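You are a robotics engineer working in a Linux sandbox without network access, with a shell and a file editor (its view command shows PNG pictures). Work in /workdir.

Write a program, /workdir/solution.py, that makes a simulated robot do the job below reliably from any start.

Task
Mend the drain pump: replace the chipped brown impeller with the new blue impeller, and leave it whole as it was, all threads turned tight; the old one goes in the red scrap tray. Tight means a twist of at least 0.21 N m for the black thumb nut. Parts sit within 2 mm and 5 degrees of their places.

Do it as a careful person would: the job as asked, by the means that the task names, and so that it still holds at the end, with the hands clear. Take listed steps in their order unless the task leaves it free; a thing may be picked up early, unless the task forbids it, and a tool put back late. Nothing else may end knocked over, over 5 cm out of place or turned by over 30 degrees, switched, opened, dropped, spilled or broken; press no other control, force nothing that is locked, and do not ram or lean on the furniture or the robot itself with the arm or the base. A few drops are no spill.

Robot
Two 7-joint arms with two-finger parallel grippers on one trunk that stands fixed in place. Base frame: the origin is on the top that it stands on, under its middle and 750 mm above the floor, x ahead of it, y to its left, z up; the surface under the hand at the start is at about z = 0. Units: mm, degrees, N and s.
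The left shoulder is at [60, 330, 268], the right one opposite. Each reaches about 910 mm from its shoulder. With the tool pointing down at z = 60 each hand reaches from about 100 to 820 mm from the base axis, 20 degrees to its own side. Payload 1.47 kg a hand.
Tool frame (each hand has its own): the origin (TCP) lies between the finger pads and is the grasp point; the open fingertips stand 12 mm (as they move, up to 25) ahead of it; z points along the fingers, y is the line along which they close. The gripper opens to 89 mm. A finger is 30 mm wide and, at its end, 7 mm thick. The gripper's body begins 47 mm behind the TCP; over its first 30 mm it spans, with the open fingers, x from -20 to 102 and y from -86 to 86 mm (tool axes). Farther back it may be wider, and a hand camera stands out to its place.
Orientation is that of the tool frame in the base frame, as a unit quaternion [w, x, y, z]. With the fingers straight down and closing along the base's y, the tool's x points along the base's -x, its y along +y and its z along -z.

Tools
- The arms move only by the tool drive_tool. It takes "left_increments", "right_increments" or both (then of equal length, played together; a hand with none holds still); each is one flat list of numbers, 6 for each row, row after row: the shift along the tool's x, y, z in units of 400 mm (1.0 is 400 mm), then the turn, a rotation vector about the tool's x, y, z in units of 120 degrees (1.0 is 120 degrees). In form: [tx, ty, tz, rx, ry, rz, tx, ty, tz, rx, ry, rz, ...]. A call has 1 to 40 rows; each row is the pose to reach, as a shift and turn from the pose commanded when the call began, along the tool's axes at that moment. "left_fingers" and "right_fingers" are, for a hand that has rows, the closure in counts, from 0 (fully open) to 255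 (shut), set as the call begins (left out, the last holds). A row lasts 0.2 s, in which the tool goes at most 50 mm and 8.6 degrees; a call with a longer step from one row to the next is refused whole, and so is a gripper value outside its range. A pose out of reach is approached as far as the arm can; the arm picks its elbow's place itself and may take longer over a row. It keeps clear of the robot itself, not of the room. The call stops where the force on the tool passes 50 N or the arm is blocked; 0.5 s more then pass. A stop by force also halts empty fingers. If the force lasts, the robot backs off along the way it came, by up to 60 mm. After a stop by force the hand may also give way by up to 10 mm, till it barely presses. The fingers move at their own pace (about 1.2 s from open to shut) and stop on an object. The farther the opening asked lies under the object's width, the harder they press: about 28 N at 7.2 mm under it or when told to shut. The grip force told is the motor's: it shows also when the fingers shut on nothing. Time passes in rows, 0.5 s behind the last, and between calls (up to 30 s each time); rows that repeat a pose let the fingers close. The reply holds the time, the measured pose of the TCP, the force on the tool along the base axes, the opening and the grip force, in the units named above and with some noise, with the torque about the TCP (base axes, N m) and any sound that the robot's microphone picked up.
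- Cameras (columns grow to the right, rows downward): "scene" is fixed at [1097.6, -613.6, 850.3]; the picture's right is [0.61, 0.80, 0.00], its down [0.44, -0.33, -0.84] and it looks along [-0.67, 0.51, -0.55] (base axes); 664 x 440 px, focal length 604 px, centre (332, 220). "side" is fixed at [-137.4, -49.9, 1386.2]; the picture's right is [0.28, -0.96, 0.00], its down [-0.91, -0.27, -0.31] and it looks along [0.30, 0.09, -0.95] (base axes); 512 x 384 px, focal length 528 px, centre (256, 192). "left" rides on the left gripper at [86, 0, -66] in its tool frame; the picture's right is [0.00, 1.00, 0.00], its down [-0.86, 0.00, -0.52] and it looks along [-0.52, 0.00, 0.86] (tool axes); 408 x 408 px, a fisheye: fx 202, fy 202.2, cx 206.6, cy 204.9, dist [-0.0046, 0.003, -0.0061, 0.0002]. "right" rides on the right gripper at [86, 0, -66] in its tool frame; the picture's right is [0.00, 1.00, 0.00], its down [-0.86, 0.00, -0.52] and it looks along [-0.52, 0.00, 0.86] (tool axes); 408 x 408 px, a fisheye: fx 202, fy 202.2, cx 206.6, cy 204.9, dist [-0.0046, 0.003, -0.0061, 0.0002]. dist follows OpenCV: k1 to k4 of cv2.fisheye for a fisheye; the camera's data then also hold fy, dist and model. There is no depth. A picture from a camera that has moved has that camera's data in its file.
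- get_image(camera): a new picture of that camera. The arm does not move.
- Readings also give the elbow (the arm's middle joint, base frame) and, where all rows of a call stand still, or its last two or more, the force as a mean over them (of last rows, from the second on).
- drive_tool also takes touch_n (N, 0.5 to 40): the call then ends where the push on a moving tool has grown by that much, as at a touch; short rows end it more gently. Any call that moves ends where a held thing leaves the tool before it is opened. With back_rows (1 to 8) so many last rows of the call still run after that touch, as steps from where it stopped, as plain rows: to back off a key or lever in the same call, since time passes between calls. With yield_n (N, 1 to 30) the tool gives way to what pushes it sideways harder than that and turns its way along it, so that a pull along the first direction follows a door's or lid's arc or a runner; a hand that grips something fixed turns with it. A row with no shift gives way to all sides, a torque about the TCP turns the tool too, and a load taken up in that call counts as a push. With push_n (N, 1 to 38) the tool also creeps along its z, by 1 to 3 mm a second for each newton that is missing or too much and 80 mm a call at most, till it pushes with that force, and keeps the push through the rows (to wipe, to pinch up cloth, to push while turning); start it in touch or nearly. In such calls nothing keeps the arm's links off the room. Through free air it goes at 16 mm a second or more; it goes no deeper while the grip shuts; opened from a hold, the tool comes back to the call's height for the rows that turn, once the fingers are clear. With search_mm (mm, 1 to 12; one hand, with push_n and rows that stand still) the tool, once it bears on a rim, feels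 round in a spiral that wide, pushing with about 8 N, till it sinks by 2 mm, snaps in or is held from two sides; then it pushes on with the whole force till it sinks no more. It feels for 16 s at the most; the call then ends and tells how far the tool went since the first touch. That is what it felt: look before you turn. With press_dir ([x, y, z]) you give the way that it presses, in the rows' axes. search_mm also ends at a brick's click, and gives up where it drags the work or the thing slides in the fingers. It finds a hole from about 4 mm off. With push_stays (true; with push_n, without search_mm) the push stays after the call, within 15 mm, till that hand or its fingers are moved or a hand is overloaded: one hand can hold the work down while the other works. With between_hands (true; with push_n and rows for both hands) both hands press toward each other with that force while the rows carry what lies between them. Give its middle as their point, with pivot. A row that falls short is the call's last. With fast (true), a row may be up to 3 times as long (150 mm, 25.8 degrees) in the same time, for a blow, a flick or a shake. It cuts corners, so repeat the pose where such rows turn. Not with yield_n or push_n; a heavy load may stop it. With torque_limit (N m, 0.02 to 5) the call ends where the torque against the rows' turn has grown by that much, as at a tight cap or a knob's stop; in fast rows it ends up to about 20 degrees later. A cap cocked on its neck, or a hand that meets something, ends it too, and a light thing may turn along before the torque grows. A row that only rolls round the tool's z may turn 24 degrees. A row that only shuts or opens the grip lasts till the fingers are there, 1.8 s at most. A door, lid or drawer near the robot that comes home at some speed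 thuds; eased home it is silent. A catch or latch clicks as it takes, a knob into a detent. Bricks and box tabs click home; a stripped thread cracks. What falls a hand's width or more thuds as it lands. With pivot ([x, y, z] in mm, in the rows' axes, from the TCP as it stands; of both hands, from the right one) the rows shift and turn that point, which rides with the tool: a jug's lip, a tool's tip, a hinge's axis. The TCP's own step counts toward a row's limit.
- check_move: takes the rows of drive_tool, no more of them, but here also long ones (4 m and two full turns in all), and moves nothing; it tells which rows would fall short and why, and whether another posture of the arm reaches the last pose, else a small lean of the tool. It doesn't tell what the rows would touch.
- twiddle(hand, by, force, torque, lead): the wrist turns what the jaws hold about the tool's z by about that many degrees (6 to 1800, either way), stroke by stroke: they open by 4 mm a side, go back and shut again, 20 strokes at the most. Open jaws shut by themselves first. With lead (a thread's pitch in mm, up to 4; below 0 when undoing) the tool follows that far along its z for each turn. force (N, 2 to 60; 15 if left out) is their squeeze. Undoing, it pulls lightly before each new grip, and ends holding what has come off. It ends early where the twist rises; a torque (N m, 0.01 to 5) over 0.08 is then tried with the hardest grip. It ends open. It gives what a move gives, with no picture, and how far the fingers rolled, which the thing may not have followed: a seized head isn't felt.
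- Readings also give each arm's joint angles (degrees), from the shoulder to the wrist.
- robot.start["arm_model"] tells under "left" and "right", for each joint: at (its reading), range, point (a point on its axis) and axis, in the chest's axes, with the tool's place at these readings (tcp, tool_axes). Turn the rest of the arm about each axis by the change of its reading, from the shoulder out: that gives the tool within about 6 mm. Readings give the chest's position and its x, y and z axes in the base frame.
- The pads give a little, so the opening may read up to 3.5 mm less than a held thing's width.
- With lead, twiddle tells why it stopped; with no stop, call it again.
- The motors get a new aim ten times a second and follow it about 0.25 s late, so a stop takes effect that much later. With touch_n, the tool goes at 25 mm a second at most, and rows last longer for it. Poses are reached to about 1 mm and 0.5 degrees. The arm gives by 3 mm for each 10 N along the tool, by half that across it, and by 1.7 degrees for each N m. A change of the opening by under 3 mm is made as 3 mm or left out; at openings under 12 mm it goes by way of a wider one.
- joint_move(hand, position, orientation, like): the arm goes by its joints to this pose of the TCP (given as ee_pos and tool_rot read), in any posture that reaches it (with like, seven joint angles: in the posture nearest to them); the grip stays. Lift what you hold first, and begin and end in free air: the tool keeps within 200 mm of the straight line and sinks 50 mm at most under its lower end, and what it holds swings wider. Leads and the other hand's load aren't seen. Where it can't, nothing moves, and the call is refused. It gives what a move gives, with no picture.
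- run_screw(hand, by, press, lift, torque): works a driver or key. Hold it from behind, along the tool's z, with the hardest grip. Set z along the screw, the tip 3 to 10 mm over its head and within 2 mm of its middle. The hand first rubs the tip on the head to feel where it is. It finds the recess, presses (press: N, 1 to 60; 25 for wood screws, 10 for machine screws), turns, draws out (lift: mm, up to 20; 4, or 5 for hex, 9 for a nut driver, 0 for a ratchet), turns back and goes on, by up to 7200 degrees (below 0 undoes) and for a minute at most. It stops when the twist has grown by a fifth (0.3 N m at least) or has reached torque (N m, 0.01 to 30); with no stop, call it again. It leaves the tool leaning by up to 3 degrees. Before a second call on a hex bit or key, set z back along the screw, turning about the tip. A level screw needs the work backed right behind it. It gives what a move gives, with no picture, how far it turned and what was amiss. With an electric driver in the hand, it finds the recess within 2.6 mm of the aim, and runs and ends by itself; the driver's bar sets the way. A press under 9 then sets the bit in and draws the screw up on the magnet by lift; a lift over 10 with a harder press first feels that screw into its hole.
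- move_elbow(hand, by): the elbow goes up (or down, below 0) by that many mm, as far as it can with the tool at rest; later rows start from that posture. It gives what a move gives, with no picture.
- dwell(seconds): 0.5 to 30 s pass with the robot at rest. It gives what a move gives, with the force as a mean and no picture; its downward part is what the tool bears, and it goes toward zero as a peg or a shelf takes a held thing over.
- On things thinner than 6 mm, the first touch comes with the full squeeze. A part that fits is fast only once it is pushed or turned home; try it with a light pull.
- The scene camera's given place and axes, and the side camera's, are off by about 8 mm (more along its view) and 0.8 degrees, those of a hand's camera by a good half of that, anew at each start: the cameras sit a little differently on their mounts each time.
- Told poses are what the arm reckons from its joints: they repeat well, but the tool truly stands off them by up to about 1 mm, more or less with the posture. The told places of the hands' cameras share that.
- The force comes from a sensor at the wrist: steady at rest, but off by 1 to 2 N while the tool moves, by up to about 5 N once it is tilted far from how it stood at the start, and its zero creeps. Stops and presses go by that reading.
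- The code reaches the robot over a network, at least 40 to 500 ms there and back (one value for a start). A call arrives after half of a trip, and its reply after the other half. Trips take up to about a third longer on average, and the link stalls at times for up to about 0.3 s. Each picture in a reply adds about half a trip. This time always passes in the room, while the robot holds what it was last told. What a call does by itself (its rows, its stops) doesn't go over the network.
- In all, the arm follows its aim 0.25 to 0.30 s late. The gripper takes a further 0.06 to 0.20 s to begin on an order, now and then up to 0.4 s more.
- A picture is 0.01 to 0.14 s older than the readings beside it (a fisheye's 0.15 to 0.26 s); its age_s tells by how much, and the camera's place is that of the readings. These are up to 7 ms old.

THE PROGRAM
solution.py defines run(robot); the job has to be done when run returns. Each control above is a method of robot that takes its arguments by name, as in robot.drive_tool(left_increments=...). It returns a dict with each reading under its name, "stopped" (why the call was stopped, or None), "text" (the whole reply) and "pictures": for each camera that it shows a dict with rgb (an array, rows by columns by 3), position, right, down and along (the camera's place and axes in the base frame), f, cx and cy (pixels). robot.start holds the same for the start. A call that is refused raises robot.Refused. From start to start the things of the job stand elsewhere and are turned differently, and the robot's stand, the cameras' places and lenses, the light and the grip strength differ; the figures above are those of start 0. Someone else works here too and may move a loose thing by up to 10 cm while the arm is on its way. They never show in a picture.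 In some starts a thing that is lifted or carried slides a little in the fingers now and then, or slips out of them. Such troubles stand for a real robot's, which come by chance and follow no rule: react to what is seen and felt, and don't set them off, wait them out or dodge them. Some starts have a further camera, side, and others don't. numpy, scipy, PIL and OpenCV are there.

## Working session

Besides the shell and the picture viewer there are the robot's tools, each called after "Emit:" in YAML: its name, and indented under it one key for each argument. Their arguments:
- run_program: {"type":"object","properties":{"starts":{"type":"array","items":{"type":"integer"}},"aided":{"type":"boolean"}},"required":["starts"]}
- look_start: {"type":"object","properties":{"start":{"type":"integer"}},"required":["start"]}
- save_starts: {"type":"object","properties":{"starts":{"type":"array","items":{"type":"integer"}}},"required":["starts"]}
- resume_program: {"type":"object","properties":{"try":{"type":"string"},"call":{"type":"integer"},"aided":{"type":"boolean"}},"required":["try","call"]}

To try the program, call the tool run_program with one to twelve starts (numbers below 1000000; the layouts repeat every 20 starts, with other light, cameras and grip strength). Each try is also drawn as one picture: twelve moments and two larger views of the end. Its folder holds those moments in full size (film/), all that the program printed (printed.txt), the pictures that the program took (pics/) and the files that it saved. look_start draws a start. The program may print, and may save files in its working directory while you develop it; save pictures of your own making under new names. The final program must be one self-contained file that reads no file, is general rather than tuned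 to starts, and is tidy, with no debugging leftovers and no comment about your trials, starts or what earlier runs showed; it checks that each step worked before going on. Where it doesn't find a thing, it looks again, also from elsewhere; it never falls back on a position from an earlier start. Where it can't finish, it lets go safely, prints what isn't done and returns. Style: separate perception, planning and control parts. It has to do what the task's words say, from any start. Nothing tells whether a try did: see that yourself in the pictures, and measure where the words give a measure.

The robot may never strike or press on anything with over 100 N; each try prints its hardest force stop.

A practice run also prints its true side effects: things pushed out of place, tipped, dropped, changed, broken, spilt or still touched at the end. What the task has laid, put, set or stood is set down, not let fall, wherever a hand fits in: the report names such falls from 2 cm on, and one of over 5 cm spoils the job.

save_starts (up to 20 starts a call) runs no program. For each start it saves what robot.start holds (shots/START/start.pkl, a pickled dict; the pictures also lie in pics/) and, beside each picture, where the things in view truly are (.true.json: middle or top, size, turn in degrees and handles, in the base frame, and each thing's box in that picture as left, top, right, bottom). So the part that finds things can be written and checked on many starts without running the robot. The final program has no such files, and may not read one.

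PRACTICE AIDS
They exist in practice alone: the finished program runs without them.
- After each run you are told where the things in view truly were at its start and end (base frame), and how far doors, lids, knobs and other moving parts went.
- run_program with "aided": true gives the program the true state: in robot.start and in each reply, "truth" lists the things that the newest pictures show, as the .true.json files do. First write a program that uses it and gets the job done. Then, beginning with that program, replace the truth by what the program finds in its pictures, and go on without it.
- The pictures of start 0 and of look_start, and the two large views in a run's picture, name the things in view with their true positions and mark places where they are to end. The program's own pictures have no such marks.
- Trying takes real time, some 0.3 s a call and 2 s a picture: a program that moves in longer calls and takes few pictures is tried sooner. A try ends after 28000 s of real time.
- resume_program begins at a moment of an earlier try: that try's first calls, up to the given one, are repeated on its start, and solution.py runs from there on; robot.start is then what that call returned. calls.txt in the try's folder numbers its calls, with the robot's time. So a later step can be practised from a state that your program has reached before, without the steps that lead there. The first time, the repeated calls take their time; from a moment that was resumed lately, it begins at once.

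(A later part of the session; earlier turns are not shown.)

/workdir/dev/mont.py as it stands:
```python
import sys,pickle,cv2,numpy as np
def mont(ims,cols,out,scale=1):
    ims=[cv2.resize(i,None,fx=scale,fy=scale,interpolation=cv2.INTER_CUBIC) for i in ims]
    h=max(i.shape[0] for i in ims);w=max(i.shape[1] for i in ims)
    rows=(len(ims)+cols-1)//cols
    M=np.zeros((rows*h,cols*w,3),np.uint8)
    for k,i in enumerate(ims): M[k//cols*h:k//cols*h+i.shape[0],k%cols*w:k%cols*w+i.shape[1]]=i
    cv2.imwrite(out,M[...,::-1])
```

```bash
cd /workdir; ls -la . src dev runs; cat src/a_geometry.py; cat src/b_models.py
```

```text
.:
total 52
drwxr-xr-x  9 agent agent 4096 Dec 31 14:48 .
drwxr-xr-x 22 root  root  4096 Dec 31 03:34 ..
drwxr-xr-x  2 agent agent 4096 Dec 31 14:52 dev
drwxr-xr-x  2 agent agent 4096 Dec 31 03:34 pics
drwxr-xr-x 32 agent agent 4096 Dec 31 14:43 runs
drwxr-xr-x 22 agent agent 4096 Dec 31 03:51 shots
-rw-r--r--  1 agent agent 7825 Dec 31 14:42 solution.py
drwxr-xr-x  2 agent agent 4096 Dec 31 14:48 src
drwxr-xr-x  3 agent agent 4096 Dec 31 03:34 start0
-rw-r--r--  1 agent agent  730 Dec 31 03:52 tab.py
drwxr-xr-x  2 agent agent 4096 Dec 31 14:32 v

dev:
total 112
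drwxr-xr-x 2 agent agent 4096 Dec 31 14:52 .
drwxr-xr-x 9 agent agent 4096 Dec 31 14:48 ..
-rw-r--r-- 1 agent agent 1222 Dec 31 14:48 P.py
-rw-r--r-- 1 agent agent 1390 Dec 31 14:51 col.py
-rw-r--r-- 1 agent agent 1144 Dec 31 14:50 dims.json
-rw-r--r-- 1 agent agent 6047 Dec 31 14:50 dims.py
-rw-r--r-- 1 agent agent 1824 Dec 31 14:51 dimsfit.pkl
-rw-r--r-- 1 agent agent  913 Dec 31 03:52 e1.py
-rw-r--r-- 1 agent agent  972 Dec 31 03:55 e2.py
-rw-r--r-- 1 agent agent 1929 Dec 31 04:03 e3.py
-rw-r--r-- 1 agent agent 1303 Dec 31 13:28 e4.py
-rw-r--r-- 1 agent agent 1112 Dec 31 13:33 e5.py
-rw-r--r-- 1 agent agent 6489 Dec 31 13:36 e6.py
-rw-r--r-- 1 agent agent 1684 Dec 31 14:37 e7.py
-rw-r--r-- 1 agent agent 3179 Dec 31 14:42 e8.py
-rw-r--r-- 1 agent agent  387 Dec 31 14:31 geo.py
-rw-r--r-- 1 agent agent 1871 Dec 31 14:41 ik.py
-rw-r--r-- 1 agent agent  765 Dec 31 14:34 lay.py
-rw-r--r-- 1 agent agent  368 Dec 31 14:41 layouts.json
-rw-r--r-- 1 agent agent 4646 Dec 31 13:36 lib.py
-rw-r--r-- 1 agent agent  326 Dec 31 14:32 m1.py
-rw-r--r-- 1 agent agent  514 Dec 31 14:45 m2.py
-rw-r--r-- 1 agent agent  242 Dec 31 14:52 m3.py
-rw-r--r-- 1 agent agent  427 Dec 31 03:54 mont.py
-rw-r--r-- 1 agent agent 1212 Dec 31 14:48 t1.py

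runs:
total 128
drwxr-xr-x 32 agent agent 4096 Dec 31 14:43 .
drwxr-xr-x  9 agent agent 4096 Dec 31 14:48 ..
drwxr-xr-x  4 agent agent 4096 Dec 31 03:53 002_start0
drwxr-xr-x  4 agent agent 4096 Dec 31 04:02 003_start0
drwxr-xr-x  4 agent agent 4096 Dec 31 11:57 004_start0
drwxr-xr-x  4 agent agent 4096 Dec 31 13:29 005_start1
drwxr-xr-x  4 agent agent 4096 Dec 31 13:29 005_start17
drwxr-xr-x  4 agent agent 4096 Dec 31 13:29 005_start7
drwxr-xr-x  4 agent agent 4096 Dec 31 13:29 005_start8
drwxr-xr-x  4 agent agent 4096 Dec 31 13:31 006_start8
drwxr-xr-x  4 agent agent 4096 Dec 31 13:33 007_start4
drwxr-xr-x  4 agent agent 4096 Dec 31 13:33 007_start8
drwxr-xr-x  4 agent agent 4096 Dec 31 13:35 008_start4
drwxr-xr-x  4 agent agent 4096 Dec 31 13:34 008_start7
drwxr-xr-x  4 agent agent 4096 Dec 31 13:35 008_start8
drwxr-xr-x  4 agent agent 4096 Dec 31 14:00 009_start0
drwxr-xr-x  4 agent agent 4096 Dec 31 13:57 009_start14
drwxr-xr-x  4 agent agent 4096 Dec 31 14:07 009_start22
drwxr-xr-x  4 agent agent 4096 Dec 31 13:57 009_start25
drwxr-xr-x  4 agent agent 4096 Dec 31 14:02 009_start4
drwxr-xr-x  4 agent agent 4096 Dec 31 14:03 009_start8
drwxr-xr-x  4 agent agent 4096 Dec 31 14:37 010_start0
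drwxr-xr-x  4 agent agent 4096 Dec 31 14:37 010_start4
drwxr-xr-x  4 agent agent 4096 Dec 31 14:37 010_start8
drwxr-xr-x  4 agent agent 4096 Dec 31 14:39 011_start4
drwxr-xr-x  4 agent agent 4096 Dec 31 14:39 011_start8
drwxr-xr-x  4 agent agent 4096 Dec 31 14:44 012_start0
drwxr-xr-x  4 agent agent 4096 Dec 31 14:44 012_start1
drwxr-xr-x  4 agent agent 4096 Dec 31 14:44 012_start2
drwxr-xr-x  4 agent agent 4096 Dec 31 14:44 012_start3
drwxr-xr-x  4 agent agent 4096 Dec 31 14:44 012_start4
drwxr-xr-x  4 agent agent 4096 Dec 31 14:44 012_start5

src:
total 36
drwxr-xr-x 2 agent agent 4096 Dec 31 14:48 .
drwxr-xr-x 9 agent agent 4096 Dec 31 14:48 ..
-rw-r--r-- 1 agent agent 2052 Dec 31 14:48 a_geometry.py
-rw-r--r-- 1 agent agent 8257 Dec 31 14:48 b_models.py
-rw-r--r-- 1 agent agent 9284 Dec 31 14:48 c_fit.py
"""Mend the drain pump: exchange its impeller and close it up again.

The left hand does the work and its camera does the seeing; the right hand holds
the pump down while the old impeller is pulled. Units: mm, degrees, N, s. Poses
are 4 x 4 matrices in the base frame unless their name says otherwise.
"""
from dataclasses import dataclass

import cv2
import numpy as np
from scipy.spatial.transform import Rotation

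# =============================================================================
# Geometry
# =============================================================================


def shift(x=0.0, y=0.0, z=0.0):
    pose = np.eye(4)
    pose[:3, 3] = x, y, z
    return pose


def turn(x=0.0, y=0.0, z=0.0):
    """A rotation, given as a rotation vector in degrees."""
    pose = np.eye(4)
    pose[:3, :3] = cv2.Rodrigues(np.radians([x, y, z]))[0]
    return pose


def standing(x, y, z, yaw=0.0):
    return shift(x, y, z) @ turn(z=yaw)


def pointing_down(x, y, z, yaw):
    """A tool pose with the fingers down; its camera lies toward yaw + 180."""
    return standing(x, y, z, yaw) @ turn(y=180)


def inverse(pose):
    result = np.eye(4)
    result[:3, :3] = pose[:3, :3].T
    result[:3, 3] = -pose[:3, :3].T @ pose[:3, 3]
    return result


def apply(pose, points):
    return np.asarray(points, float) @ pose[:3, :3].T + pose[:3, 3]


def rotation_vector(pose):
    return Rotation.from_matrix(pose[:3, :3]).as_rotvec(degrees=True)


def unit(vectors):
    return vectors / np.maximum(np.linalg.norm(vectors, axis=-1, keepdims=True), 1e-9)


def wrap(angle, period=360.0):
    return (angle + period / 2) % period - period / 2


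def azimuth(vector):
    return np.degrees(np.arctan2(vector[1], vector[0]))


def yaw_of(pose):
    """Heading of an upright part, or of a tool that points down."""
    return azimuth(pose[:3, 1]) - 90


def tilt_of(pose):
    return np.degrees(np.arccos(np.clip(pose[2, 2], -1, 1)))


def apart(a, b):
    """Horizontal distance between two poses."""
    return np.linalg.norm(a[:2, 3] - b[:2, 3])


# =============================================================================
# Perception: models of the things
# =============================================================================

EDGE_SPACING = 2.0
X, Y, Z = np.eye(3)


def _line(start, end, face, other_face, spacing):
    """Edge samples, as rows of: point, tangent and the normals of the two faces."""
    length = np.linalg.norm(end - start)
    count = max(2, int(length / spacing))
    edges = np.empty((count, 4, 3))
    edges[:, 0] = start + (np.arange(count)[:, None] + 0.5) / count * (end - start)
    edges[:, 1:] = (end - start) / length, face, other_face
    return edges


def _circle(radius, z, face, side, spacing):
    count = max(14, int(2 * np.pi * radius / spacing))
    angle = np.arange(count) * 2 * np.pi / count
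    radial = np.c_[np.cos(angle), np.sin(angle), np.zeros(count)]
    edges = np.empty((count, 4, 3))
    edges[:, 0] = radius * radial + z * Z
    edges[:, 1] = np.cross(Z, radial)
    edges[:, 2] = face
    edges[:, 3] = radial if side else face
    return edges


def _slab(origin, rays, low, high):
    """Where rays enter and leave the space between two parallel planes."""
    rays = np.where(np.abs(rays) < 1e-9, 1e-9, rays)
    a, b = (low - origin) / rays, (high - origin) / rays
    return np.minimum(a, b), np.maximum(a, b)


class Box:
    def __init__(self, xs, ys, zs, edges=True, spacing=EDGE_SPACING):
        self.bounds = np.sort(np.array([xs, ys, zs], float), axis=1)
        lines = [np.empty((0, 4, 3))]
        for along in range(3 if edges else 0):
            u, v = (along + 1) % 3, (along + 2) % 3
            for i in (0, 1):
                for j in (0, 1):
                    ends = np.empty((2, 3))
                    ends[:, along] = self.bounds[along]
                    ends[:, u], ends[:, v] = self.bounds[u, i], self.bounds[v, j]
                    lines.append(_line(*ends, np.eye(3)[u] * (2 * i - 1),
                                       np.eye(3)[v] * (2 * j - 1), spacing))
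        self.fixed_edges = np.concatenate(lines)

    def edges(self, eye):
        return self.fixed_edges

    def span(self, origin, rays):
        near, far = _slab(origin, rays, self.bounds[:, 0], self.bounds[:, 1])
        return near.max(axis=1), far.min(axis=1)


class Cylinder:
    """A cylinder along z; hole is the radius of a bore that shows in its ends."""

    def __init__(self, radius, zs, hole=0.0, edges=True, spacing=EDGE_SPACING):
        self.radius, self.zs, self.spacing, self.has_edges = radius, zs, spacing, edges
        rims = [np.empty((0, 4, 3))]
        for z, face in zip(zs, (-Z, Z)):
            if edges:
                rims.append(_circle(radius, z, face, True, spacing))
            if hole:
                rims.append(_circle(hole, z, face, False, spacing))
        self.fixed_edges = np.concatenate(rims)

    def edges(self, eye):
        distance = np.hypot(eye[0], eye[1])
        lines = [self.fixed_edges]
        if self.has_edges and distance > 1.5 * self.radius:
            for sign in (-1, 1):
                angle = np.arctan2(eye[1], eye[0]) + sign * np.arccos(self.radius / distance)
                rim = self.radius * np.array([np.cos(angle), np.sin(angle), 0])
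                facing = unit(eye - rim)
                lines.append(_line(rim + self.zs[0] * Z, rim + self.zs[1] * Z,
                                   facing, -facing, 1.5 * self.spacing))
        return np.concatenate(lines)

    def span(self, origin, rays):
        near, far = _slab(origin[2], rays[:, 2], *self.zs)
        a = np.maximum((rays[:, :2] ** 2).sum(axis=1), 1e-12)
        b = rays[:, :2] @ origin[:2]
        disc = b * b - a * (origin[:2] @ origin[:2] - self.radius ** 2)
        root = np.sqrt(np.maximum(disc, 0))
        return (np.where(disc > 0, np.maximum(near, (-b - root) / a), np.inf),
                np.minimum(far, (-b + root) / a))


class Mark:
    """Lines drawn on a flat face: they show, but hide nothing."""

    def __init__(self, edges):
        self.fixed_edges = edges

    @classmethod
    def circle(cls, radius, z):
        return cls(_circle(radius, z, Z, False, EDGE_SPACING))

    @classmethod
    def square(cls, half, z, face):
        corners = [np.array([half * i, half * j, z])
                   for i, j in ((1, 1), (-1, 1), (-1, -1), (1, -1))]
        return cls(np.concatenate([_line(corners[i - 1], corners[i], face, face, 1.2)
                                   for i in range(4)]))

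    def edges(self, eye):
        return self.fixed_edges

    def span(self, origin, rays):
        return np.full(len(rays), np.inf), np.zeros(len(rays))


class Shape:
    """A set of solids, each with its pose in the shape's frame."""

    def __init__(self, *solids):
        self.solids = [s if isinstance(s, tuple) else (s, np.eye(4)) for s in solids]

    def plus(self, other, pose):
        return Shape(*self.solids, *[(solid, pose @ at) for solid, at in other.solids])

    def hides(self, eye, points, slack=0.8):
        """Which points lie behind a solid, or inside one, as seen from the eye."""
        distance = np.linalg.norm(points - eye, axis=1)
        rays = (points - eye) / distance[:, None]
        hidden = np.zeros(len(points), bool)
        for solid, at in self.solids:
            near, far = solid.span(apply(inverse(at), eye), rays @ at[:3, :3])
            hidden |= (near < distance - slack) & (far > near + 0.3) & (far > 0)
        return hidden

    def visible_edges(self, eye):
        """Points and tangents of the edges that show clearly from the eye."""
        parts = []
        for solid, at in self.solids:
            edges = solid.edges(apply(inverse(at), eye)) @ at[:3, :3].T
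            edges[:, 0] += at[:3, 3]
            parts.append(edges)
        edges = np.concatenate(parts)
        facing = np.einsum("nij,nj->ni", edges[:, 2:], unit(eye - edges[:, 0]))
        outline = (facing.max(axis=1) > 0) & (facing.min(axis=1) <= 0)
        crease = facing.min(axis=1) > 0.3
        edges = edges[outline | crease]
        edges = edges[~self.hides(eye, edges[:, 0])]
        return edges[:, 0], edges[:, 1]


DECK_Z, SLEEVE_Z, STUD_Z = 72.0, 106.0, 118.0
STUD_XS = (52.5, -57.5)
COIL_MIDDLE = np.array([0.0, 38.0, 52.0])

PUMP = Shape(
    Box((-85, 85), (-60, 60), (0, 4), spacing=5),
    Box((-38, 38), (-27, 50), (14, 46), edges=False),
    Box((-39, 39), (19, 55), (10, 53), edges=False),
    Box((-66, 62), (-11, 11), (66, DECK_Z), edges=False),
    Cylinder(35, (66, DECK_Z)),
    Mark.circle(28, DECK_Z + 0.3),
    Mark.circle(31, DECK_Z + 0.3),
    Box((-4, 4), (-4, 4), (DECK_Z, 86.5), edges=False),
    *[(Cylinder(2.5, (DECK_Z, STUD_Z)), shift(x)) for x in STUD_XS])

COVER = Shape(
    Cylinder(32, (0, 5)),
    Cylinder(30, (5, 25)),
    Cylinder(14.5, (25, 52), hole=11.0),
    (Cylinder(9, (28, 58)), shift(z=14) @ turn(x=90)),
    Box((-57, 52), (-3, 3), (0, 24), edges=False),
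    *[(Cylinder(9, (0, 34), hole=3.3), shift(x)) for x in STUD_XS])

NUT = Shape(Cylinder(14, (6, 17), hole=2.8, spacing=1.2), Cylinder(7, (0, 6), spacing=1.2))

IMPELLER = Shape(
    Cylinder(23, (0, 3), spacing=1.5),
    Cylinder(8.5, (3, 19), spacing=1.5),
    Mark.square(4.2, 19, Z),
    Mark.square(4.2, 0, -Z),
    *[(Box((8, 23), (-1.2, 1.2), (3, 19)), turn(z=yaw)) for yaw in (0, 90, 180, 270)])

TRAY = Shape(*[Box(xs, ys, (0, 30), spacing=5) for xs, ys in (
    ((-65, 65), (52, 55)), ((-65, 65), (-55, -52)), ((62, 65), (-55, 55)), ((-65, -62), (-55, 55)))])

BOARD_Z = 8.0
BOARD = Shape(Box((-85, 85), (-95, 95), (0, BOARD_Z), spacing=5))


def fingertip_reach(opening):
    """How far the fingertips stand ahead of the TCP."""
    return np.sqrt(55 ** 2 - (opening / 2 - 8.9) ** 2) - 30


def fingers_shape(opening):
    """The fingers and their links in the tool frame, a little oversize."""
    tip, pad = fingertip_reach(opening), opening / 2
    return Shape(*[Box(xs, side * np.array(ys), zs, edges=False) for side in (-1, 1)
                   for xs, ys, zs in (((-16, 16), (pad - 1.2, pad + 9), (tip - 60, tip + 1.5)),
                                      ((-17, 17), (pad, pad + 17), (tip - 60, tip - 14)),
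                                      ((-22, 22), (pad, pad + 50), (tip - 80, tip - 33)))])
```

```bash
cd /workdir; cat src/c_fit.py; cat dev/P.py; cat dev/t1.py
```

```text
# =============================================================================
# Perception: pictures, and fitting models to their edges
# =============================================================================

PICTURE_RADIUS = 216
GRIPPER_BODY_ROW = 308
EDGE_CONTRAST = 2.5
MOUNT_SIGMA = np.array([5.0, 5.0, 6.0, 0.7, 0.7, 0.7, 0.01])


class View:
    """One picture of the hand camera.

    `mount` corrects the told camera: shift and turn in its own axes, and the
    relative change of its focal length. All views share the one array.
    """

    def __init__(self, picture, tool, opening, mount):
        self.rgb = np.ascontiguousarray(picture["rgb"])
        self.tool, self.mount = tool, mount
        self.fingers = fingers_shape(opening)
        self.told = shift(*picture["position"])
        self.told[:3, :3] = Rotation.from_matrix(np.column_stack(
            [picture["right"], picture["down"], picture["along"]])).as_matrix()
        self.focal = np.array([picture["f"], picture.get("fy", picture["f"])])
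        self.centre = np.array([picture["cx"], picture["cy"]])
        self.distortion = np.asarray(picture["dist"], float)
        self.smooth = cv2.GaussianBlur(self.rgb.astype(np.float32), (0, 0), 0.6)
        self._edge_maps = None

    def camera(self, mount=None):
        mount = self.mount if mount is None else mount
        return self.told @ shift(*mount[:3]) @ turn(*mount[3:6])

    def project(self, points, mount=None):
        mount = self.mount if mount is None else mount
        local = apply(inverse(self.camera(mount)), points)
        radius = np.maximum(np.hypot(local[..., 0], local[..., 1]), 1e-9)
        angle = np.arctan2(radius, local[..., 2])
        bent = angle * np.polyval(np.r_[self.distortion[::-1], 1], angle ** 2)
        return self.centre + local[..., :2] * (bent / radius)[..., None] * self.focal * (1 + mount[6])

    def at_height(self, pixel, z):
        """The point at height z that a pixel shows."""
        offset = (np.asarray(pixel) - self.centre) / (self.focal * (1 + self.mount[6]))
        angle = bent = max(np.linalg.norm(offset), 1e-9)
        for _ in range(4):
            angle = bent / np.polyval(np.r_[self.distortion[::-1], 1], angle ** 2)
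        camera = self.camera()
        ray = camera[:3, :3] @ np.r_[np.sin(angle) * offset / bent, np.cos(angle)]
        return camera[:3, 3] + ray * (z - camera[2, 3]) / min(ray[2], -0.05)

    def shows(self, points):
        """Which points lie in the picture and not behind the hand itself."""
        pixels = self.project(points)
        inside = ((np.linalg.norm(pixels - self.centre, axis=1) < PICTURE_RADIUS)
                  & (pixels > 4).all(axis=1) & (pixels[:, 0] < self.rgb.shape[1] - 5)
                  & (pixels[:, 1] < GRIPPER_BODY_ROW))
        to_tool = inverse(self.tool)
        eye = apply(to_tool, self.camera()[:3, 3])
        return inside & ~self.fingers.hides(eye, apply(to_tool, points))

    def model_edges(self, shape, pose):
        """A shape's visible edge points, with their pixels and their normals there."""
        points, tangents = shape.visible_edges(apply(inverse(pose), self.camera()[:3, 3]))
        placed = apply(pose, points)
        pixels = self.project(placed)
        along = self.project(apply(pose, points + 0.2 * tangents)) - pixels
        distance = np.linalg.norm(placed - self.camera()[:3, 3], axis=1)
        end_on = np.linalg.norm(along, axis=1) < 0.2 * 0.3 * self.focal[0] / distance
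        keep = self.shows(placed) & ~end_on
        return points[keep], pixels[keep], unit(along[keep, ::-1] * [1, -1])

    def nearest_edges(self, pixels, normals, reach):
        """Offsets along the normals to the picture's edges, and how clear these are."""
        steps = np.arange(-reach - 1, reach + 1.01, 0.5)
        grid = pixels[:, None] + steps[None, :, None] * normals[:, None]
        sideways = normals[:, None, ::-1] * [1, -1]
        profile = sum(cv2.remap(self.smooth, (grid + side * sideways).astype(np.float32), None,
                                cv2.INTER_LINEAR) for side in (-0.8, 0, 0.8)) / 3
        slope = np.linalg.norm(profile[:, 2:] - profile[:, :-2], axis=2)
        before, here, after = slope[:, :-2], slope[:, 1:-1], slope[:, 2:]
        steps = steps[2:-2]
        merit = np.sqrt(here) * np.exp(-(steps / reach) ** 2) * ((here >= before) & (here > after))
        best = np.arange(len(pixels)), merit.argmax(axis=1)
        bend = np.minimum(before[best] - 2 * here[best] + after[best], -1e-6)
        offset = steps[best[1]] + np.clip(0.25 * (before[best] - after[best]) / bend, -0.25, 0.25)
        clarity = np.where(merit[best] > 0, here[best] ** 2 / (here[best] ** 2 + (2 * EDGE_CONTRAST) ** 2), 0)
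        return offset, clarity

    def edge_maps(self):
        """Edge strength for each of 8 directions, spread by a pixel or two."""
        if self._edge_maps is None:
            dx, dy = (cv2.Sobel(self.smooth, cv2.CV_32F, *order, scale=1 / 8) for order in ((1, 0), (0, 1)))
            total = (dx ** 2 + dy ** 2).sum(axis=2)
            maps = []
            for angle in np.arange(8) * np.pi / 8:
                energy = ((dx * np.float32(np.cos(angle)) + dy * np.float32(np.sin(angle))) ** 2).sum(axis=2)
                strength = energy / (energy + (3 * EDGE_CONTRAST) ** 2) * (energy / (total + 1e-6)) ** 3
                maps.append(cv2.GaussianBlur(cv2.dilate(strength, np.ones((2, 2))), (0, 0), 1.0))
            self._edge_maps = np.stack(maps)
        return self._edge_maps


def slide(view, shape, pose, offsets):
    """Try a shape at each of many small offsets (base axes): best score and pose."""
    points, pixels, normals = view.model_edges(shape, pose)
    if len(points) < 12:
        return 0.0, pose
    keep = slice(None, None, max(1, len(points) // 200))
    placed, pixels, normals = apply(pose, points[keep]), pixels[keep], normals[keep]
    flow = np.stack([view.project(placed + axis) - pixels for axis in np.eye(3)], axis=1)
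    maps = view.edge_maps()
    moved = np.clip(np.rint(pixels + np.einsum("ok,nkd->ond", offsets, flow, optimize=True)),
                    0, maps.shape[1] - 1).astype(int)
    direction = np.rint(np.arctan2(normals[:, 1], normals[:, 0]) * 8 / np.pi).astype(int) % 8
    scores = maps[direction, moved[..., 1], moved[..., 0]].sum(axis=1) / (len(pixels) + 10)
    return scores.max(), shift(*offsets[scores.argmax()]) @ pose


def level_offsets(radius, step):
    line = np.arange(-radius, radius + step / 2, step)
    return np.array([(x, y, 0) for x in line for y in line if np.hypot(x, y) <= radius + step / 2])


def nudged(pose, change):
    """A pose shifted and turned about its own origin, along the base axes."""
    result = turn(*change[3:6]) @ pose
    result[:3, 3] = pose[:3, 3] + change[:3]
    return result


def solve(residuals, start, sigma, rounds=3):
    """Robust Gauss-Newton with a prior around zero; a sigma of 0 holds a value."""
    value, free = start.copy(), np.flatnonzero(sigma)
    for _ in range(rounds):
        errors, weights, scale = residuals(value)
        steps = np.minimum(sigma[free] * 0.1, 0.02)
        jacobian = np.stack([(residuals(value + step * np.eye(len(value))[i])[0] - errors) / step
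                             for i, step in zip(free, steps)], axis=1)
        weights = weights / (1 + (errors / scale) ** 2) ** 2
        normal = jacobian.T @ (jacobian * weights[:, None]) + np.diag(sigma[free] ** -2.0)
        value[free] -= np.linalg.solve(normal, jacobian.T @ (weights * errors) + value[free] / sigma[free] ** 2)
    return value


def fit(views, shape, pose, sigma, reaches=(4, 3, 2, 2), calibrate=False):
    """Refine a pose on the edges of the views; with calibrate, the camera's mount too.

    sigma tells how far each of x, y, z and the turns about them may be off.
    """
    mount = views[0].mount
    value = np.r_[np.zeros(6), mount]
    sigma = np.r_[sigma, MOUNT_SIGMA * calibrate]
    for reach in reaches:
        matches = []
        for view in views:
            points, pixels, normals = view.model_edges(shape, nudged(pose, value))
            if len(points):
                offset, clarity = view.nearest_edges(pixels, normals, reach)
                matches.append((view, points, pixels + offset[:, None] * normals, normals, clarity))
        if not matches:
            break

        def residuals(trial):
            placed = nudged(pose, trial)
            errors = [((view.project(apply(placed, points), trial[6:]) - found) * normals).sum(axis=1)
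                      for view, points, found, normals, _ in matches]
            return np.concatenate(errors), np.concatenate([match[4] for match in matches]), 0.6 * reach

        value = solve(residuals, value, sigma, rounds=2)
        mount[:] = value[6:]
    return nudged(pose, value)


def agreement(views, shape, pose):
    """The share of a shape's visible edges that the pictures bear out."""
    support, count = 0.0, 10.0
    for view in views:
        points, pixels, normals = view.model_edges(shape, pose)
        if len(points):
            offset, clarity = view.nearest_edges(pixels, normals, 2.5)
            support += (clarity * np.exp(-(offset / 1.2) ** 2)).sum()
            count += len(points)
    return support / count


import sys,glob,pickle,os
exec(''.join(open(f).read() for f in sorted(glob.glob('/workdir/src/[a-e]_*.py'))))
from mont import mont
np.set_printoptions(precision=2,suppress=True,linewidth=200)
def load(run): return [s for s in pickle.load(open(f'/workdir/runs/{run}/shots.pkl','rb')) if s['cam']=='left']
def toolpose(r,h='left'):
    T=shift(*r[h+'_ee_pos']); T[:3,:3]=Rotation.from_quat(np.roll(r[h+'_tool_rot'],-1)).as_matrix(); return T
def mkview(s,mount): return View(s['pic'],toolpose(s['read']),s['read']['left_opening'],mount)
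def th(s,name): return [t for t in (s['truth'] or []) if name in t['name']]
def overlay(view,shape,pose,k=4,half=None,col=(0,255,0)):
    im=cv2.resize(view.rgb,None,fx=k,fy=k,interpolation=cv2.INTER_CUBIC)
    _,px,n=view.model_edges(shape,pose)
    for p in px: cv2.circle(im,tuple(np.rint((p+0.5)*k-0.5).astype(int).tolist()),1,col,-1)
    if half:
        c=((px.min(0)+px.max(0))/2) if len(px) else np.array([204,204]); c=np.clip(c,half,408-half).astype(int)
        im=im[(c[1]-half)*k:(c[1]+half)*k,(c[0]-half)*k:(c[0]+half)*k]
    return im
def whole(nuts=(0,1)):
    s=PUMP.plus(COVER,shift(z=DECK_Z))
    for i in nuts: s=s.plus(NUT,shift(STUD_XS[i],0,SLEEVE_Z))
    return s
from P import *
import time
for run in sys.argv[1:]:
    S=load(run); mount=np.zeros(7); sh=whole()
    V=[mkview(s,mount) for s in S if s['tag']=='pump']
    m=th(S[0],'motor')[0]; T0=standing(*m['centre'][:2],0,m['yaw'])
    t=time.time(); each=[]
    for v in V:
        sc,T=max((slide(v,sh,T0@turn(z=a),level_offsets(12,1.5)) for a in(-3,0,3)),key=lambda o:o[0])
        T=fit([v],sh,T,[5,5,6,1,1,3]); each.append(T); print('  %.2f'%sc,T[:3,3]-T0[:3,3],rotation_vector(T@inverse(T0)),'%.2f'%agreement([v],sh,T))
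    pts=np.array([[x,y,z] for x in(-60,60) for y in(-40,40) for z in(0,120)],float)
    px=[v.project(apply(T,pts)) for v,T in zip(V,each)]
    def res(x):
        e=np.concatenate([(v.project(apply(nudged(T0,x),pts),x[6:])-p).ravel() for v,p in zip(V,px)]); return e,np.ones(len(e)),20
    x=solve(res,np.zeros(13),np.r_[20,20,0,0,0,10,MOUNT_SIGMA]); mount[:]=x[6:]; T=nudged(T0,x); print(' mount0',mount)
    T=fit(V,sh,T,[5,5,0,0,0,3],calibrate=True,reaches=(3,3,2,2,2))
    print(run,'mount',mount[:6],mount[6].round(4),'err',T[:3,3]-T0[:3,3],yaw_of(T)-m['yaw'],[round(agreement([v],sh,T),2) for v in V],'%.1fs'%(time.time()-t))
mont([overlay(v,sh,T,4,110) for v in V],2,'/workdir/v/m.png')
```

```bash
cd /workdir; cat dev/lib.py; cat dev/e6.py
```

```text
import numpy as np, pickle, time, builtins
from scipy.spatial.transform import Rotation as Rot
_log=open('log.txt','w')
def print(*a): builtins.print(*a,file=_log,flush=True)
def quat_R(q): return Rot.from_quat([q[1],q[2],q[3],q[0]]).as_matrix()
DOWN=np.diag([-1.,1.,-1.])
def Rz(a): return Rot.from_euler('z',a,degrees=True).as_matrix()
def Ry(a): return Rot.from_euler('y',a,degrees=True).as_matrix()
def Rx(a): return Rot.from_euler('x',a,degrees=True).as_matrix()
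def down(yaw=0,pitch=0): return Rz(yaw)@DOWN@Ry(pitch)
def wrap(a,p=360): return (a+p/2)%p-p/2
def yaw_of(R): return np.degrees(np.arctan2(-R[0,1],R[1,1]))
def counts(w): return int(np.clip(round(np.interp(w,[0,7.9,18.8,30,36.8,54,72,88.8],[255,230,200,170,150,100,50,0])),0,255))
def tip(w): return 12+np.sqrt(55**2-(35.465-(88.8-w)/2)**2)-42.04
SH={'left':np.array([60,330.]),'right':np.array([60,-330.])}
def bearing(h,p): d=np.array(p[:2])-SH[h]; return np.degrees(np.arctan2(d[1],d[0]))
class Bot:
    def __init__(s,robot,maxcalls=200,maxwall=900):
        s.r=robot; s.last=dict(robot.start); s.n=0; s.cmd={}; s.shots=[]; s.t0=time.time(); s.maxcalls=maxcalls; s.maxwall=maxwall
    def pose(s,h): return np.array(s.last[h+'_ee_pos'],float),quat_R(s.last[h+'_tool_rot'])
    def call(s,name,**k):
        if s.n>=s.maxcalls or time.time()-s.t0>s.maxwall:
            s.save(); raise RuntimeError('watchdog')
        r=getattr(s.r,name)(**k); s.last={**s.last,**r}; s.n+=1
        return r
    def drive(s,h,rows,fingers=None,**k):
        kw={h+'_increments':[float(x) for r in rows for x in np.r_[np.array(r[:3])/400,np.array(r[3:])/120]],**k}
        if fingers is not None: kw[h+'_fingers']=int(fingers)
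        return s.call('drive_tool',**kw)
    def move(s,h,p,R=None,step=45,turn=8.3,fingers=None,hold=0,**k):
        p0,R0=s.aim(h); p=np.array(p,float)
        if R is None: R=R0
        j=(1 if h=='left' else -1)*s.last[h+'_joint angles'][6]-(bearing(h,p)-bearing(h,p0))
        dy=wrap(yaw_of(R)-yaw_of(R0)); dy=wrap(j+dy)-j
        w=Rot.from_matrix((Rz(dy)@R0).T@R).as_rotvec()
        n=int(max(1,np.ceil(np.linalg.norm(p-p0)/step),np.ceil((abs(dy)+np.degrees(np.linalg.norm(w)))/turn)))
        P=[(p0+(p-p0)*i/n,Rz(dy*i/n)@R0@Rot.from_rotvec(w*i/n).as_matrix()) for i in range(1,n+1)]
        P+=[P[-1]]*hold
        for a in range(0,len(P),40):
            rows=[np.r_[R0.T@(q-p0),Rot.from_matrix(R0.T@Q).as_rotvec(degrees=True)] for q,Q in P[a:a+40]]
            r=s.drive(h,rows,fingers,**k)
            if r['stopped']: break
            p0,R0=P[a:a+40][-1]
        s.cmd[h]=(p0,R0) if not r['stopped'] and 'push_n' not in k else s.pose(h)
        return r
    def aim(s,h):
        p,R=s.pose(h)
        if h in s.cmd and np.linalg.norm(s.cmd[h][0]-p)<8 and Rot.from_matrix(R.T@s.cmd[h][1]).magnitude()<0.05: return s.cmd[h]
        return p,R
    def sync(s,h): s.cmd[h]=s.pose(h)
    def fine(s,h,p,R):
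        s.move(h,p,R,hold=1)
        for i in range(2):
            if np.linalg.norm(s.pose(h)[0]-p)<0.35: break
            s.sync(h); s.move(h,p,R,hold=1)
    def grip(s,h,c): return s.drive(h,[[0]*6],c)
    def pic(s,c,tag=''):
        r=s.call('get_image',camera=c); p=r['pictures'][c]
        s.shots.append(dict(tag=tag,cam=c,pic=p,truth=r.get('truth'),read={k:v for k,v in s.last.items() if k not in('pictures','truth','arm_model')}))
        return p
    def save(s): pickle.dump(s.shots,open('shots.pkl','wb'))
    def show(s,h,tag=''):
        l=s.last; p,R=s.pose(h); w=Rot.from_matrix(R@down(yaw_of(R)).T).as_rotvec(degrees=True)
        print(tag,'#%d t'%s.n,l['t'],'w%d'%(time.time()-s.t0),l[h+'_ee_pos'],'yaw %.1f tilt %.1f %.1f'%(yaw_of(R),w[0],w[1]),'F',l[h+'_contact_force'],'T',l[h+'_torque'],'op',l[h+'_opening'],l[h+'_finger_force'],'J7',l[h+'_joint angles'][6],(l['stopped'] or '')[:60])
def things(r,name): return [t for t in r['truth'] if name in t['name']]
def tr(b,tag='',names=('nut','impeller','cover','motor'),cam='scene'):
    r=b.call('get_image',camera=cam)
    print(tag,'; '.join('%s %s %d %d'%(t['name'][-12:],[int(x) for x in t['centre']],t['yaw'],t['tilt']) for t in r['truth'] if any(w in t['name'] for w in names)))
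    return r
def head(r): 
    return ' | '.join(l for l in r['text'].split('\n') if not l.startswith(('left','right','chest','t:')))

def fk(model,q,chest):
    p=np.array(model['tcp'],float); R=np.array(model['tool_axes'],float).T
    for i in range(6,-1,-1):
        a=np.array(model['axis'][i]); o=np.array(model['point'][i])
        Q=Rot.from_rotvec(a/np.linalg.norm(a)*(q[i]-model['at'][i]),degrees=True).as_matrix()
        p=o+Q@(p-o); R=Q@R
    return p+chest,Rot.from_matrix(R)
H='left'
def T(b,name):
    L=things(b.last,name)
    return L
def vec(t,z=0): return np.r_[t['centre'][:2],z]
def views(b,c,tag,yaws=(-30,150,250),z=165):
    for yaw,dx in zip(yaws,(50,75,30,60)):
        b.move(H,c+[0,0,z]+Rz(yaw)@[dx,0,0],down(yaw),hold=1); b.pic(H,tag)
def rel(b,p): b.move(H,b.aim(H)[0]+np.array(p),step=15)
def setdown(b,spot,z,w,tag):
    R=b.aim(H)[1]
    b.move(H,[*spot,max(b.aim(H)[0][2],z+60)],R); b.move(H,[*spot,z+20],R,hold=1); b.pic(H,tag+'_low'); tr(b,'low',(tag[:5],),H)
    b.move(H,[*spot,z-12],R,step=2,touch_n=3); b.show(H,'touch')
    b.grip(H,counts(w)); b.move(H,[*spot,z+70],R,step=25,hold=1); b.pic(H,tag+'_down')
    b.move(H,np.r_[spot,z+70]+R@[-70,0,0],R,hold=1); b.pic(H,tag+'_down')
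def profile(b,p,R,z1,dz,fmax,tag):
    out=[]
    z=b.aim(H)[0][2]
    for i in range(30):
        z+=dz
        if (z-z1)*np.sign(dz)>0.01: break
        r=b.move(H,[p[0],p[1],z],R,step=2,hold=2); F=r['left_contact_force']
        out.append('%.1f:%s'%(r['left_ee_pos'][2],F))
        if np.linalg.norm(F)>fmax or r['stopped']: out.append(str(r['stopped'])); break
    print(tag,' '.join(out))
def run(robot):
    b=Bot(robot,520,3000)
    try: job(b,robot)
    finally: b.save()
def job(b,robot):
    b.move(H,[330,40,340],down(0),fingers=0)
    b.move('right',[330,-660,420],down(60))
    q=[115,-20,-172,70,0,105,0]
    p,R=fk(robot.start['arm_model']['right'],q,np.array(robot.start['chest position'])); x,y,z,w=R.as_quat()
    print('park',p)
    r=b.call('joint_move',hand='right',position=p.tolist(),orientation=[w,x,y,z],like=q); print(r['right_joint angles'],r['right_elbow'],head(r))
    b.pic(H,'over'); b.pic('scene','over'); b.pic(H,'over')
    m=T(b,'motor')[0]; nuts=sorted([vec(t) for t in T(b,'nut')],key=lambda n:-np.linalg.norm(n-vec(m)))
    cy=m['yaw']; tray=vec(T(b,'red scrap')[0]); board=T(b,'board')[0]; blue=vec(T(b,'blue')[0])
    c=(vec(m)+nuts[0]+nuts[1]+Rz(cy)@[5,0,0])/3
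    cand=[vec(board)+Rz(board['yaw'])@[i,j,0] for i in(-60,0,60) for j in (-65,0,60)]
    cand=[s for s in cand if np.linalg.norm(s-blue)>75]; cand.sort(key=lambda s:s[0]); spots=[cand[0][:2],cand[1][:2]]
    cspot=np.array([c[0]+165,-250]) if c[0]<300 else np.array([170,-130.])
    b.move(H,c+[60,0,300],down(0)); views(b,c,'pump',(-35,100,175,255))
    Y=190
    for n,spot in zip(nuts,spots):
        b.move(H,n+[0,0,175],down(Y),fingers=counts(42),hold=1); b.pic(H,'nuthover')
        b.move(H,n+[0,0,134],down(Y),step=15); b.show(H,'atnut'); print(b.last.get("left joints allow a turn about the tool's z of"))
        for i in range(6):
            r=b.call('twiddle',hand=H,by=-1800,force=30,lead=-1,torque=0.8); print(head(r)); b.show(H); b.sync(H)
            if r['left_opening']<31: break
        b.pic(H,'nut_off')
        rel(b,[0,0,25]); b.pic(H,'nut_held'); tr(b,'lift',('nut',),H); b.show(H)
        setdown(b,spot,36,44,'nut'); b.move(H,b.aim(H)[0]*[1,1,0]+[0,0,180])
    print('CALL nuts off',b.n)
    views(b,c,'nonuts',(130,230))
    YC=wrap(cy-190,180)+190
    b.move(H,c+[0,0,170],down(YC),fingers=counts(48),hold=1); b.pic(H,'coverhover')
    b.move(H,c+[0,0,134],step=15); b.grip(H,255); b.show(H,'closed'); b.pic(H,'cover_grip')
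    profile(b,c,down(YC),146,2,40,'coverlift'); profile(b,c,down(YC),194,12,40,'coverlift'); b.pic(H,'cover_held'); tr(b,'',cam=H)
    setdown(b,cspot,62,48,'cover')
    b.move(H,[*cspot,180]); views(b,c,'open',(130,230),160)
    print('CALL cover off',b.n)
    b.move(H,c+[0,0,150],down(YC),fingers=counts(60),hold=1); b.pic(H,'oldhover')
    b.move(H,c+[0,0,99],step=10,touch_n=6); b.show(H,'atold'); b.grip(H,255); b.show(H,'closed'); b.pic(H,'old_grip')
    profile(b,c,down(YC),121,1.5,45,'oldlift'); tr(b,'',cam=H)
    b.move(H,c+[0,0,160]); b.pic(H,'old_held')
    b.move(H,tray+[0,0,160],down(YC)); b.pic(H,'tray')
    setdown(b,tray[:2],30,58,'brown')
    b.move(H,[*tray[:2],180]); views(b,c,'bare',(130,230),160)
    print('CALL old out',b.n)
    b.move(H,[*blue[:2],180]); b.pic(H,'x'); t=T(b,'blue')[0]
    for i in range(2):
        yb=wrap(t['yaw']-150,90)+150; blue=vec(t)
        b.move(H,blue+[0,0,75],down(yb),fingers=counts(62),hold=1); b.pic(H,'bluehover'); t=T(b,'blue')[0]
    b.move(H,blue+[0,0,35],step=10,touch_n=6); b.grip(H,255); b.show(H,'closed'); b.pic(H,'blue_grip')
    b.move(H,blue+[0,0,160]); b.move(H,c+[0,0,160],down(YC)); b.fine(H,c+[0,0,124],down(YC)); b.pic(H,'blue_over'); tr(b,'',cam=H); b.show(H)
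    print('CALL blue over',b.n)
    profile(b,c,down(YC),92,-1.5,12,'bluein'); tr(b,'',cam=H)
    r=b.drive(H,[[0]*6]*5,push_n=20,search_mm=4); print(head(r)); b.show(H); b.sync(H); b.pic(H,'blue_in')
    b.grip(H,counts(60)); b.move(H,c+[0,0,160],down(YC),step=15); tr(b,'blue released',cam=H); views(b,c,'new',(130,),160)
    b.move(H,[*cspot,170],down(YC)); b.pic(H,'x'); t=T(b,'cover')[0]; cc=vec(t)+Rz(t['yaw'])@[2.5,14.3,0]; yc=wrap(t['yaw']-YC,180)+YC
    b.move(H,cc+[0,0,100],down(yc),fingers=counts(48),hold=1); b.pic(H,'coverhover2')
    b.move(H,cc+[0,0,62],step=10,touch_n=6); b.grip(H,255); b.show(H,'closed'); b.pic(H,'cover_grip2')
    b.move(H,cc+[0,0,195]); b.move(H,c+[0,0,195],down(YC)); b.fine(H,c+[0,0,184],down(YC)); b.pic(H,'cover_over'); tr(b,'',cam=H)
    print('CALL cover over',b.n)
    profile(b,c,down(YC),128,-2,12,'coverin'); tr(b,'',cam=H)
    r=b.drive(H,[[0]*6]*5,push_n=15,search_mm=4); print(head(r)); b.show(H); b.sync(H)
    b.grip(H,counts(48)); b.move(H,c+[0,0,180],down(YC),step=15); tr(b,'cover released',cam=H)
    for n,spot in zip(nuts,spots):
        b.move(H,[*spot,180],down(Y))
        for i in range(2):
            b.pic(H,'nuthover2'); s=min([vec(t) for t in T(b,'nut') if t['centre'][2]<50],key=lambda v:np.linalg.norm(v[:2]-spot))
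            b.move(H,s+[0,0,75],down(Y),fingers=counts(44),hold=1)
        b.move(H,s+[0,0,36],step=10,touch_n=6); b.grip(H,255); b.show(H,'closed'); b.pic(H,'nut_grip2')
        b.move(H,s+[0,0,170]); b.move(H,n+[0,0,170]); b.fine(H,n+[0,0,150],down(Y)); b.pic(H,'nut_over'); tr(b,'',('nut',),H)
        print('CALL nut over',b.n)
        profile(b,n,down(Y),134,-1,5,'nutin')
        if b.pose(H)[0][2]>143.5:
            r=b.drive(H,[[0]*6]*5,push_n=8,search_mm=3); print(head(r)); b.show(H); b.sync(H)
        for i in range(5):
            r=b.call('twiddle',hand=H,by=1800,force=20,lead=1,torque=0.32); print(head(r)); b.show(H); b.sync(H)
            if r['stopped']: break
        b.grip(H,counts(44)); rel(b,[0,0,45]); tr(b,'',cam=H)
    views(b,c,'done',(130,))
```

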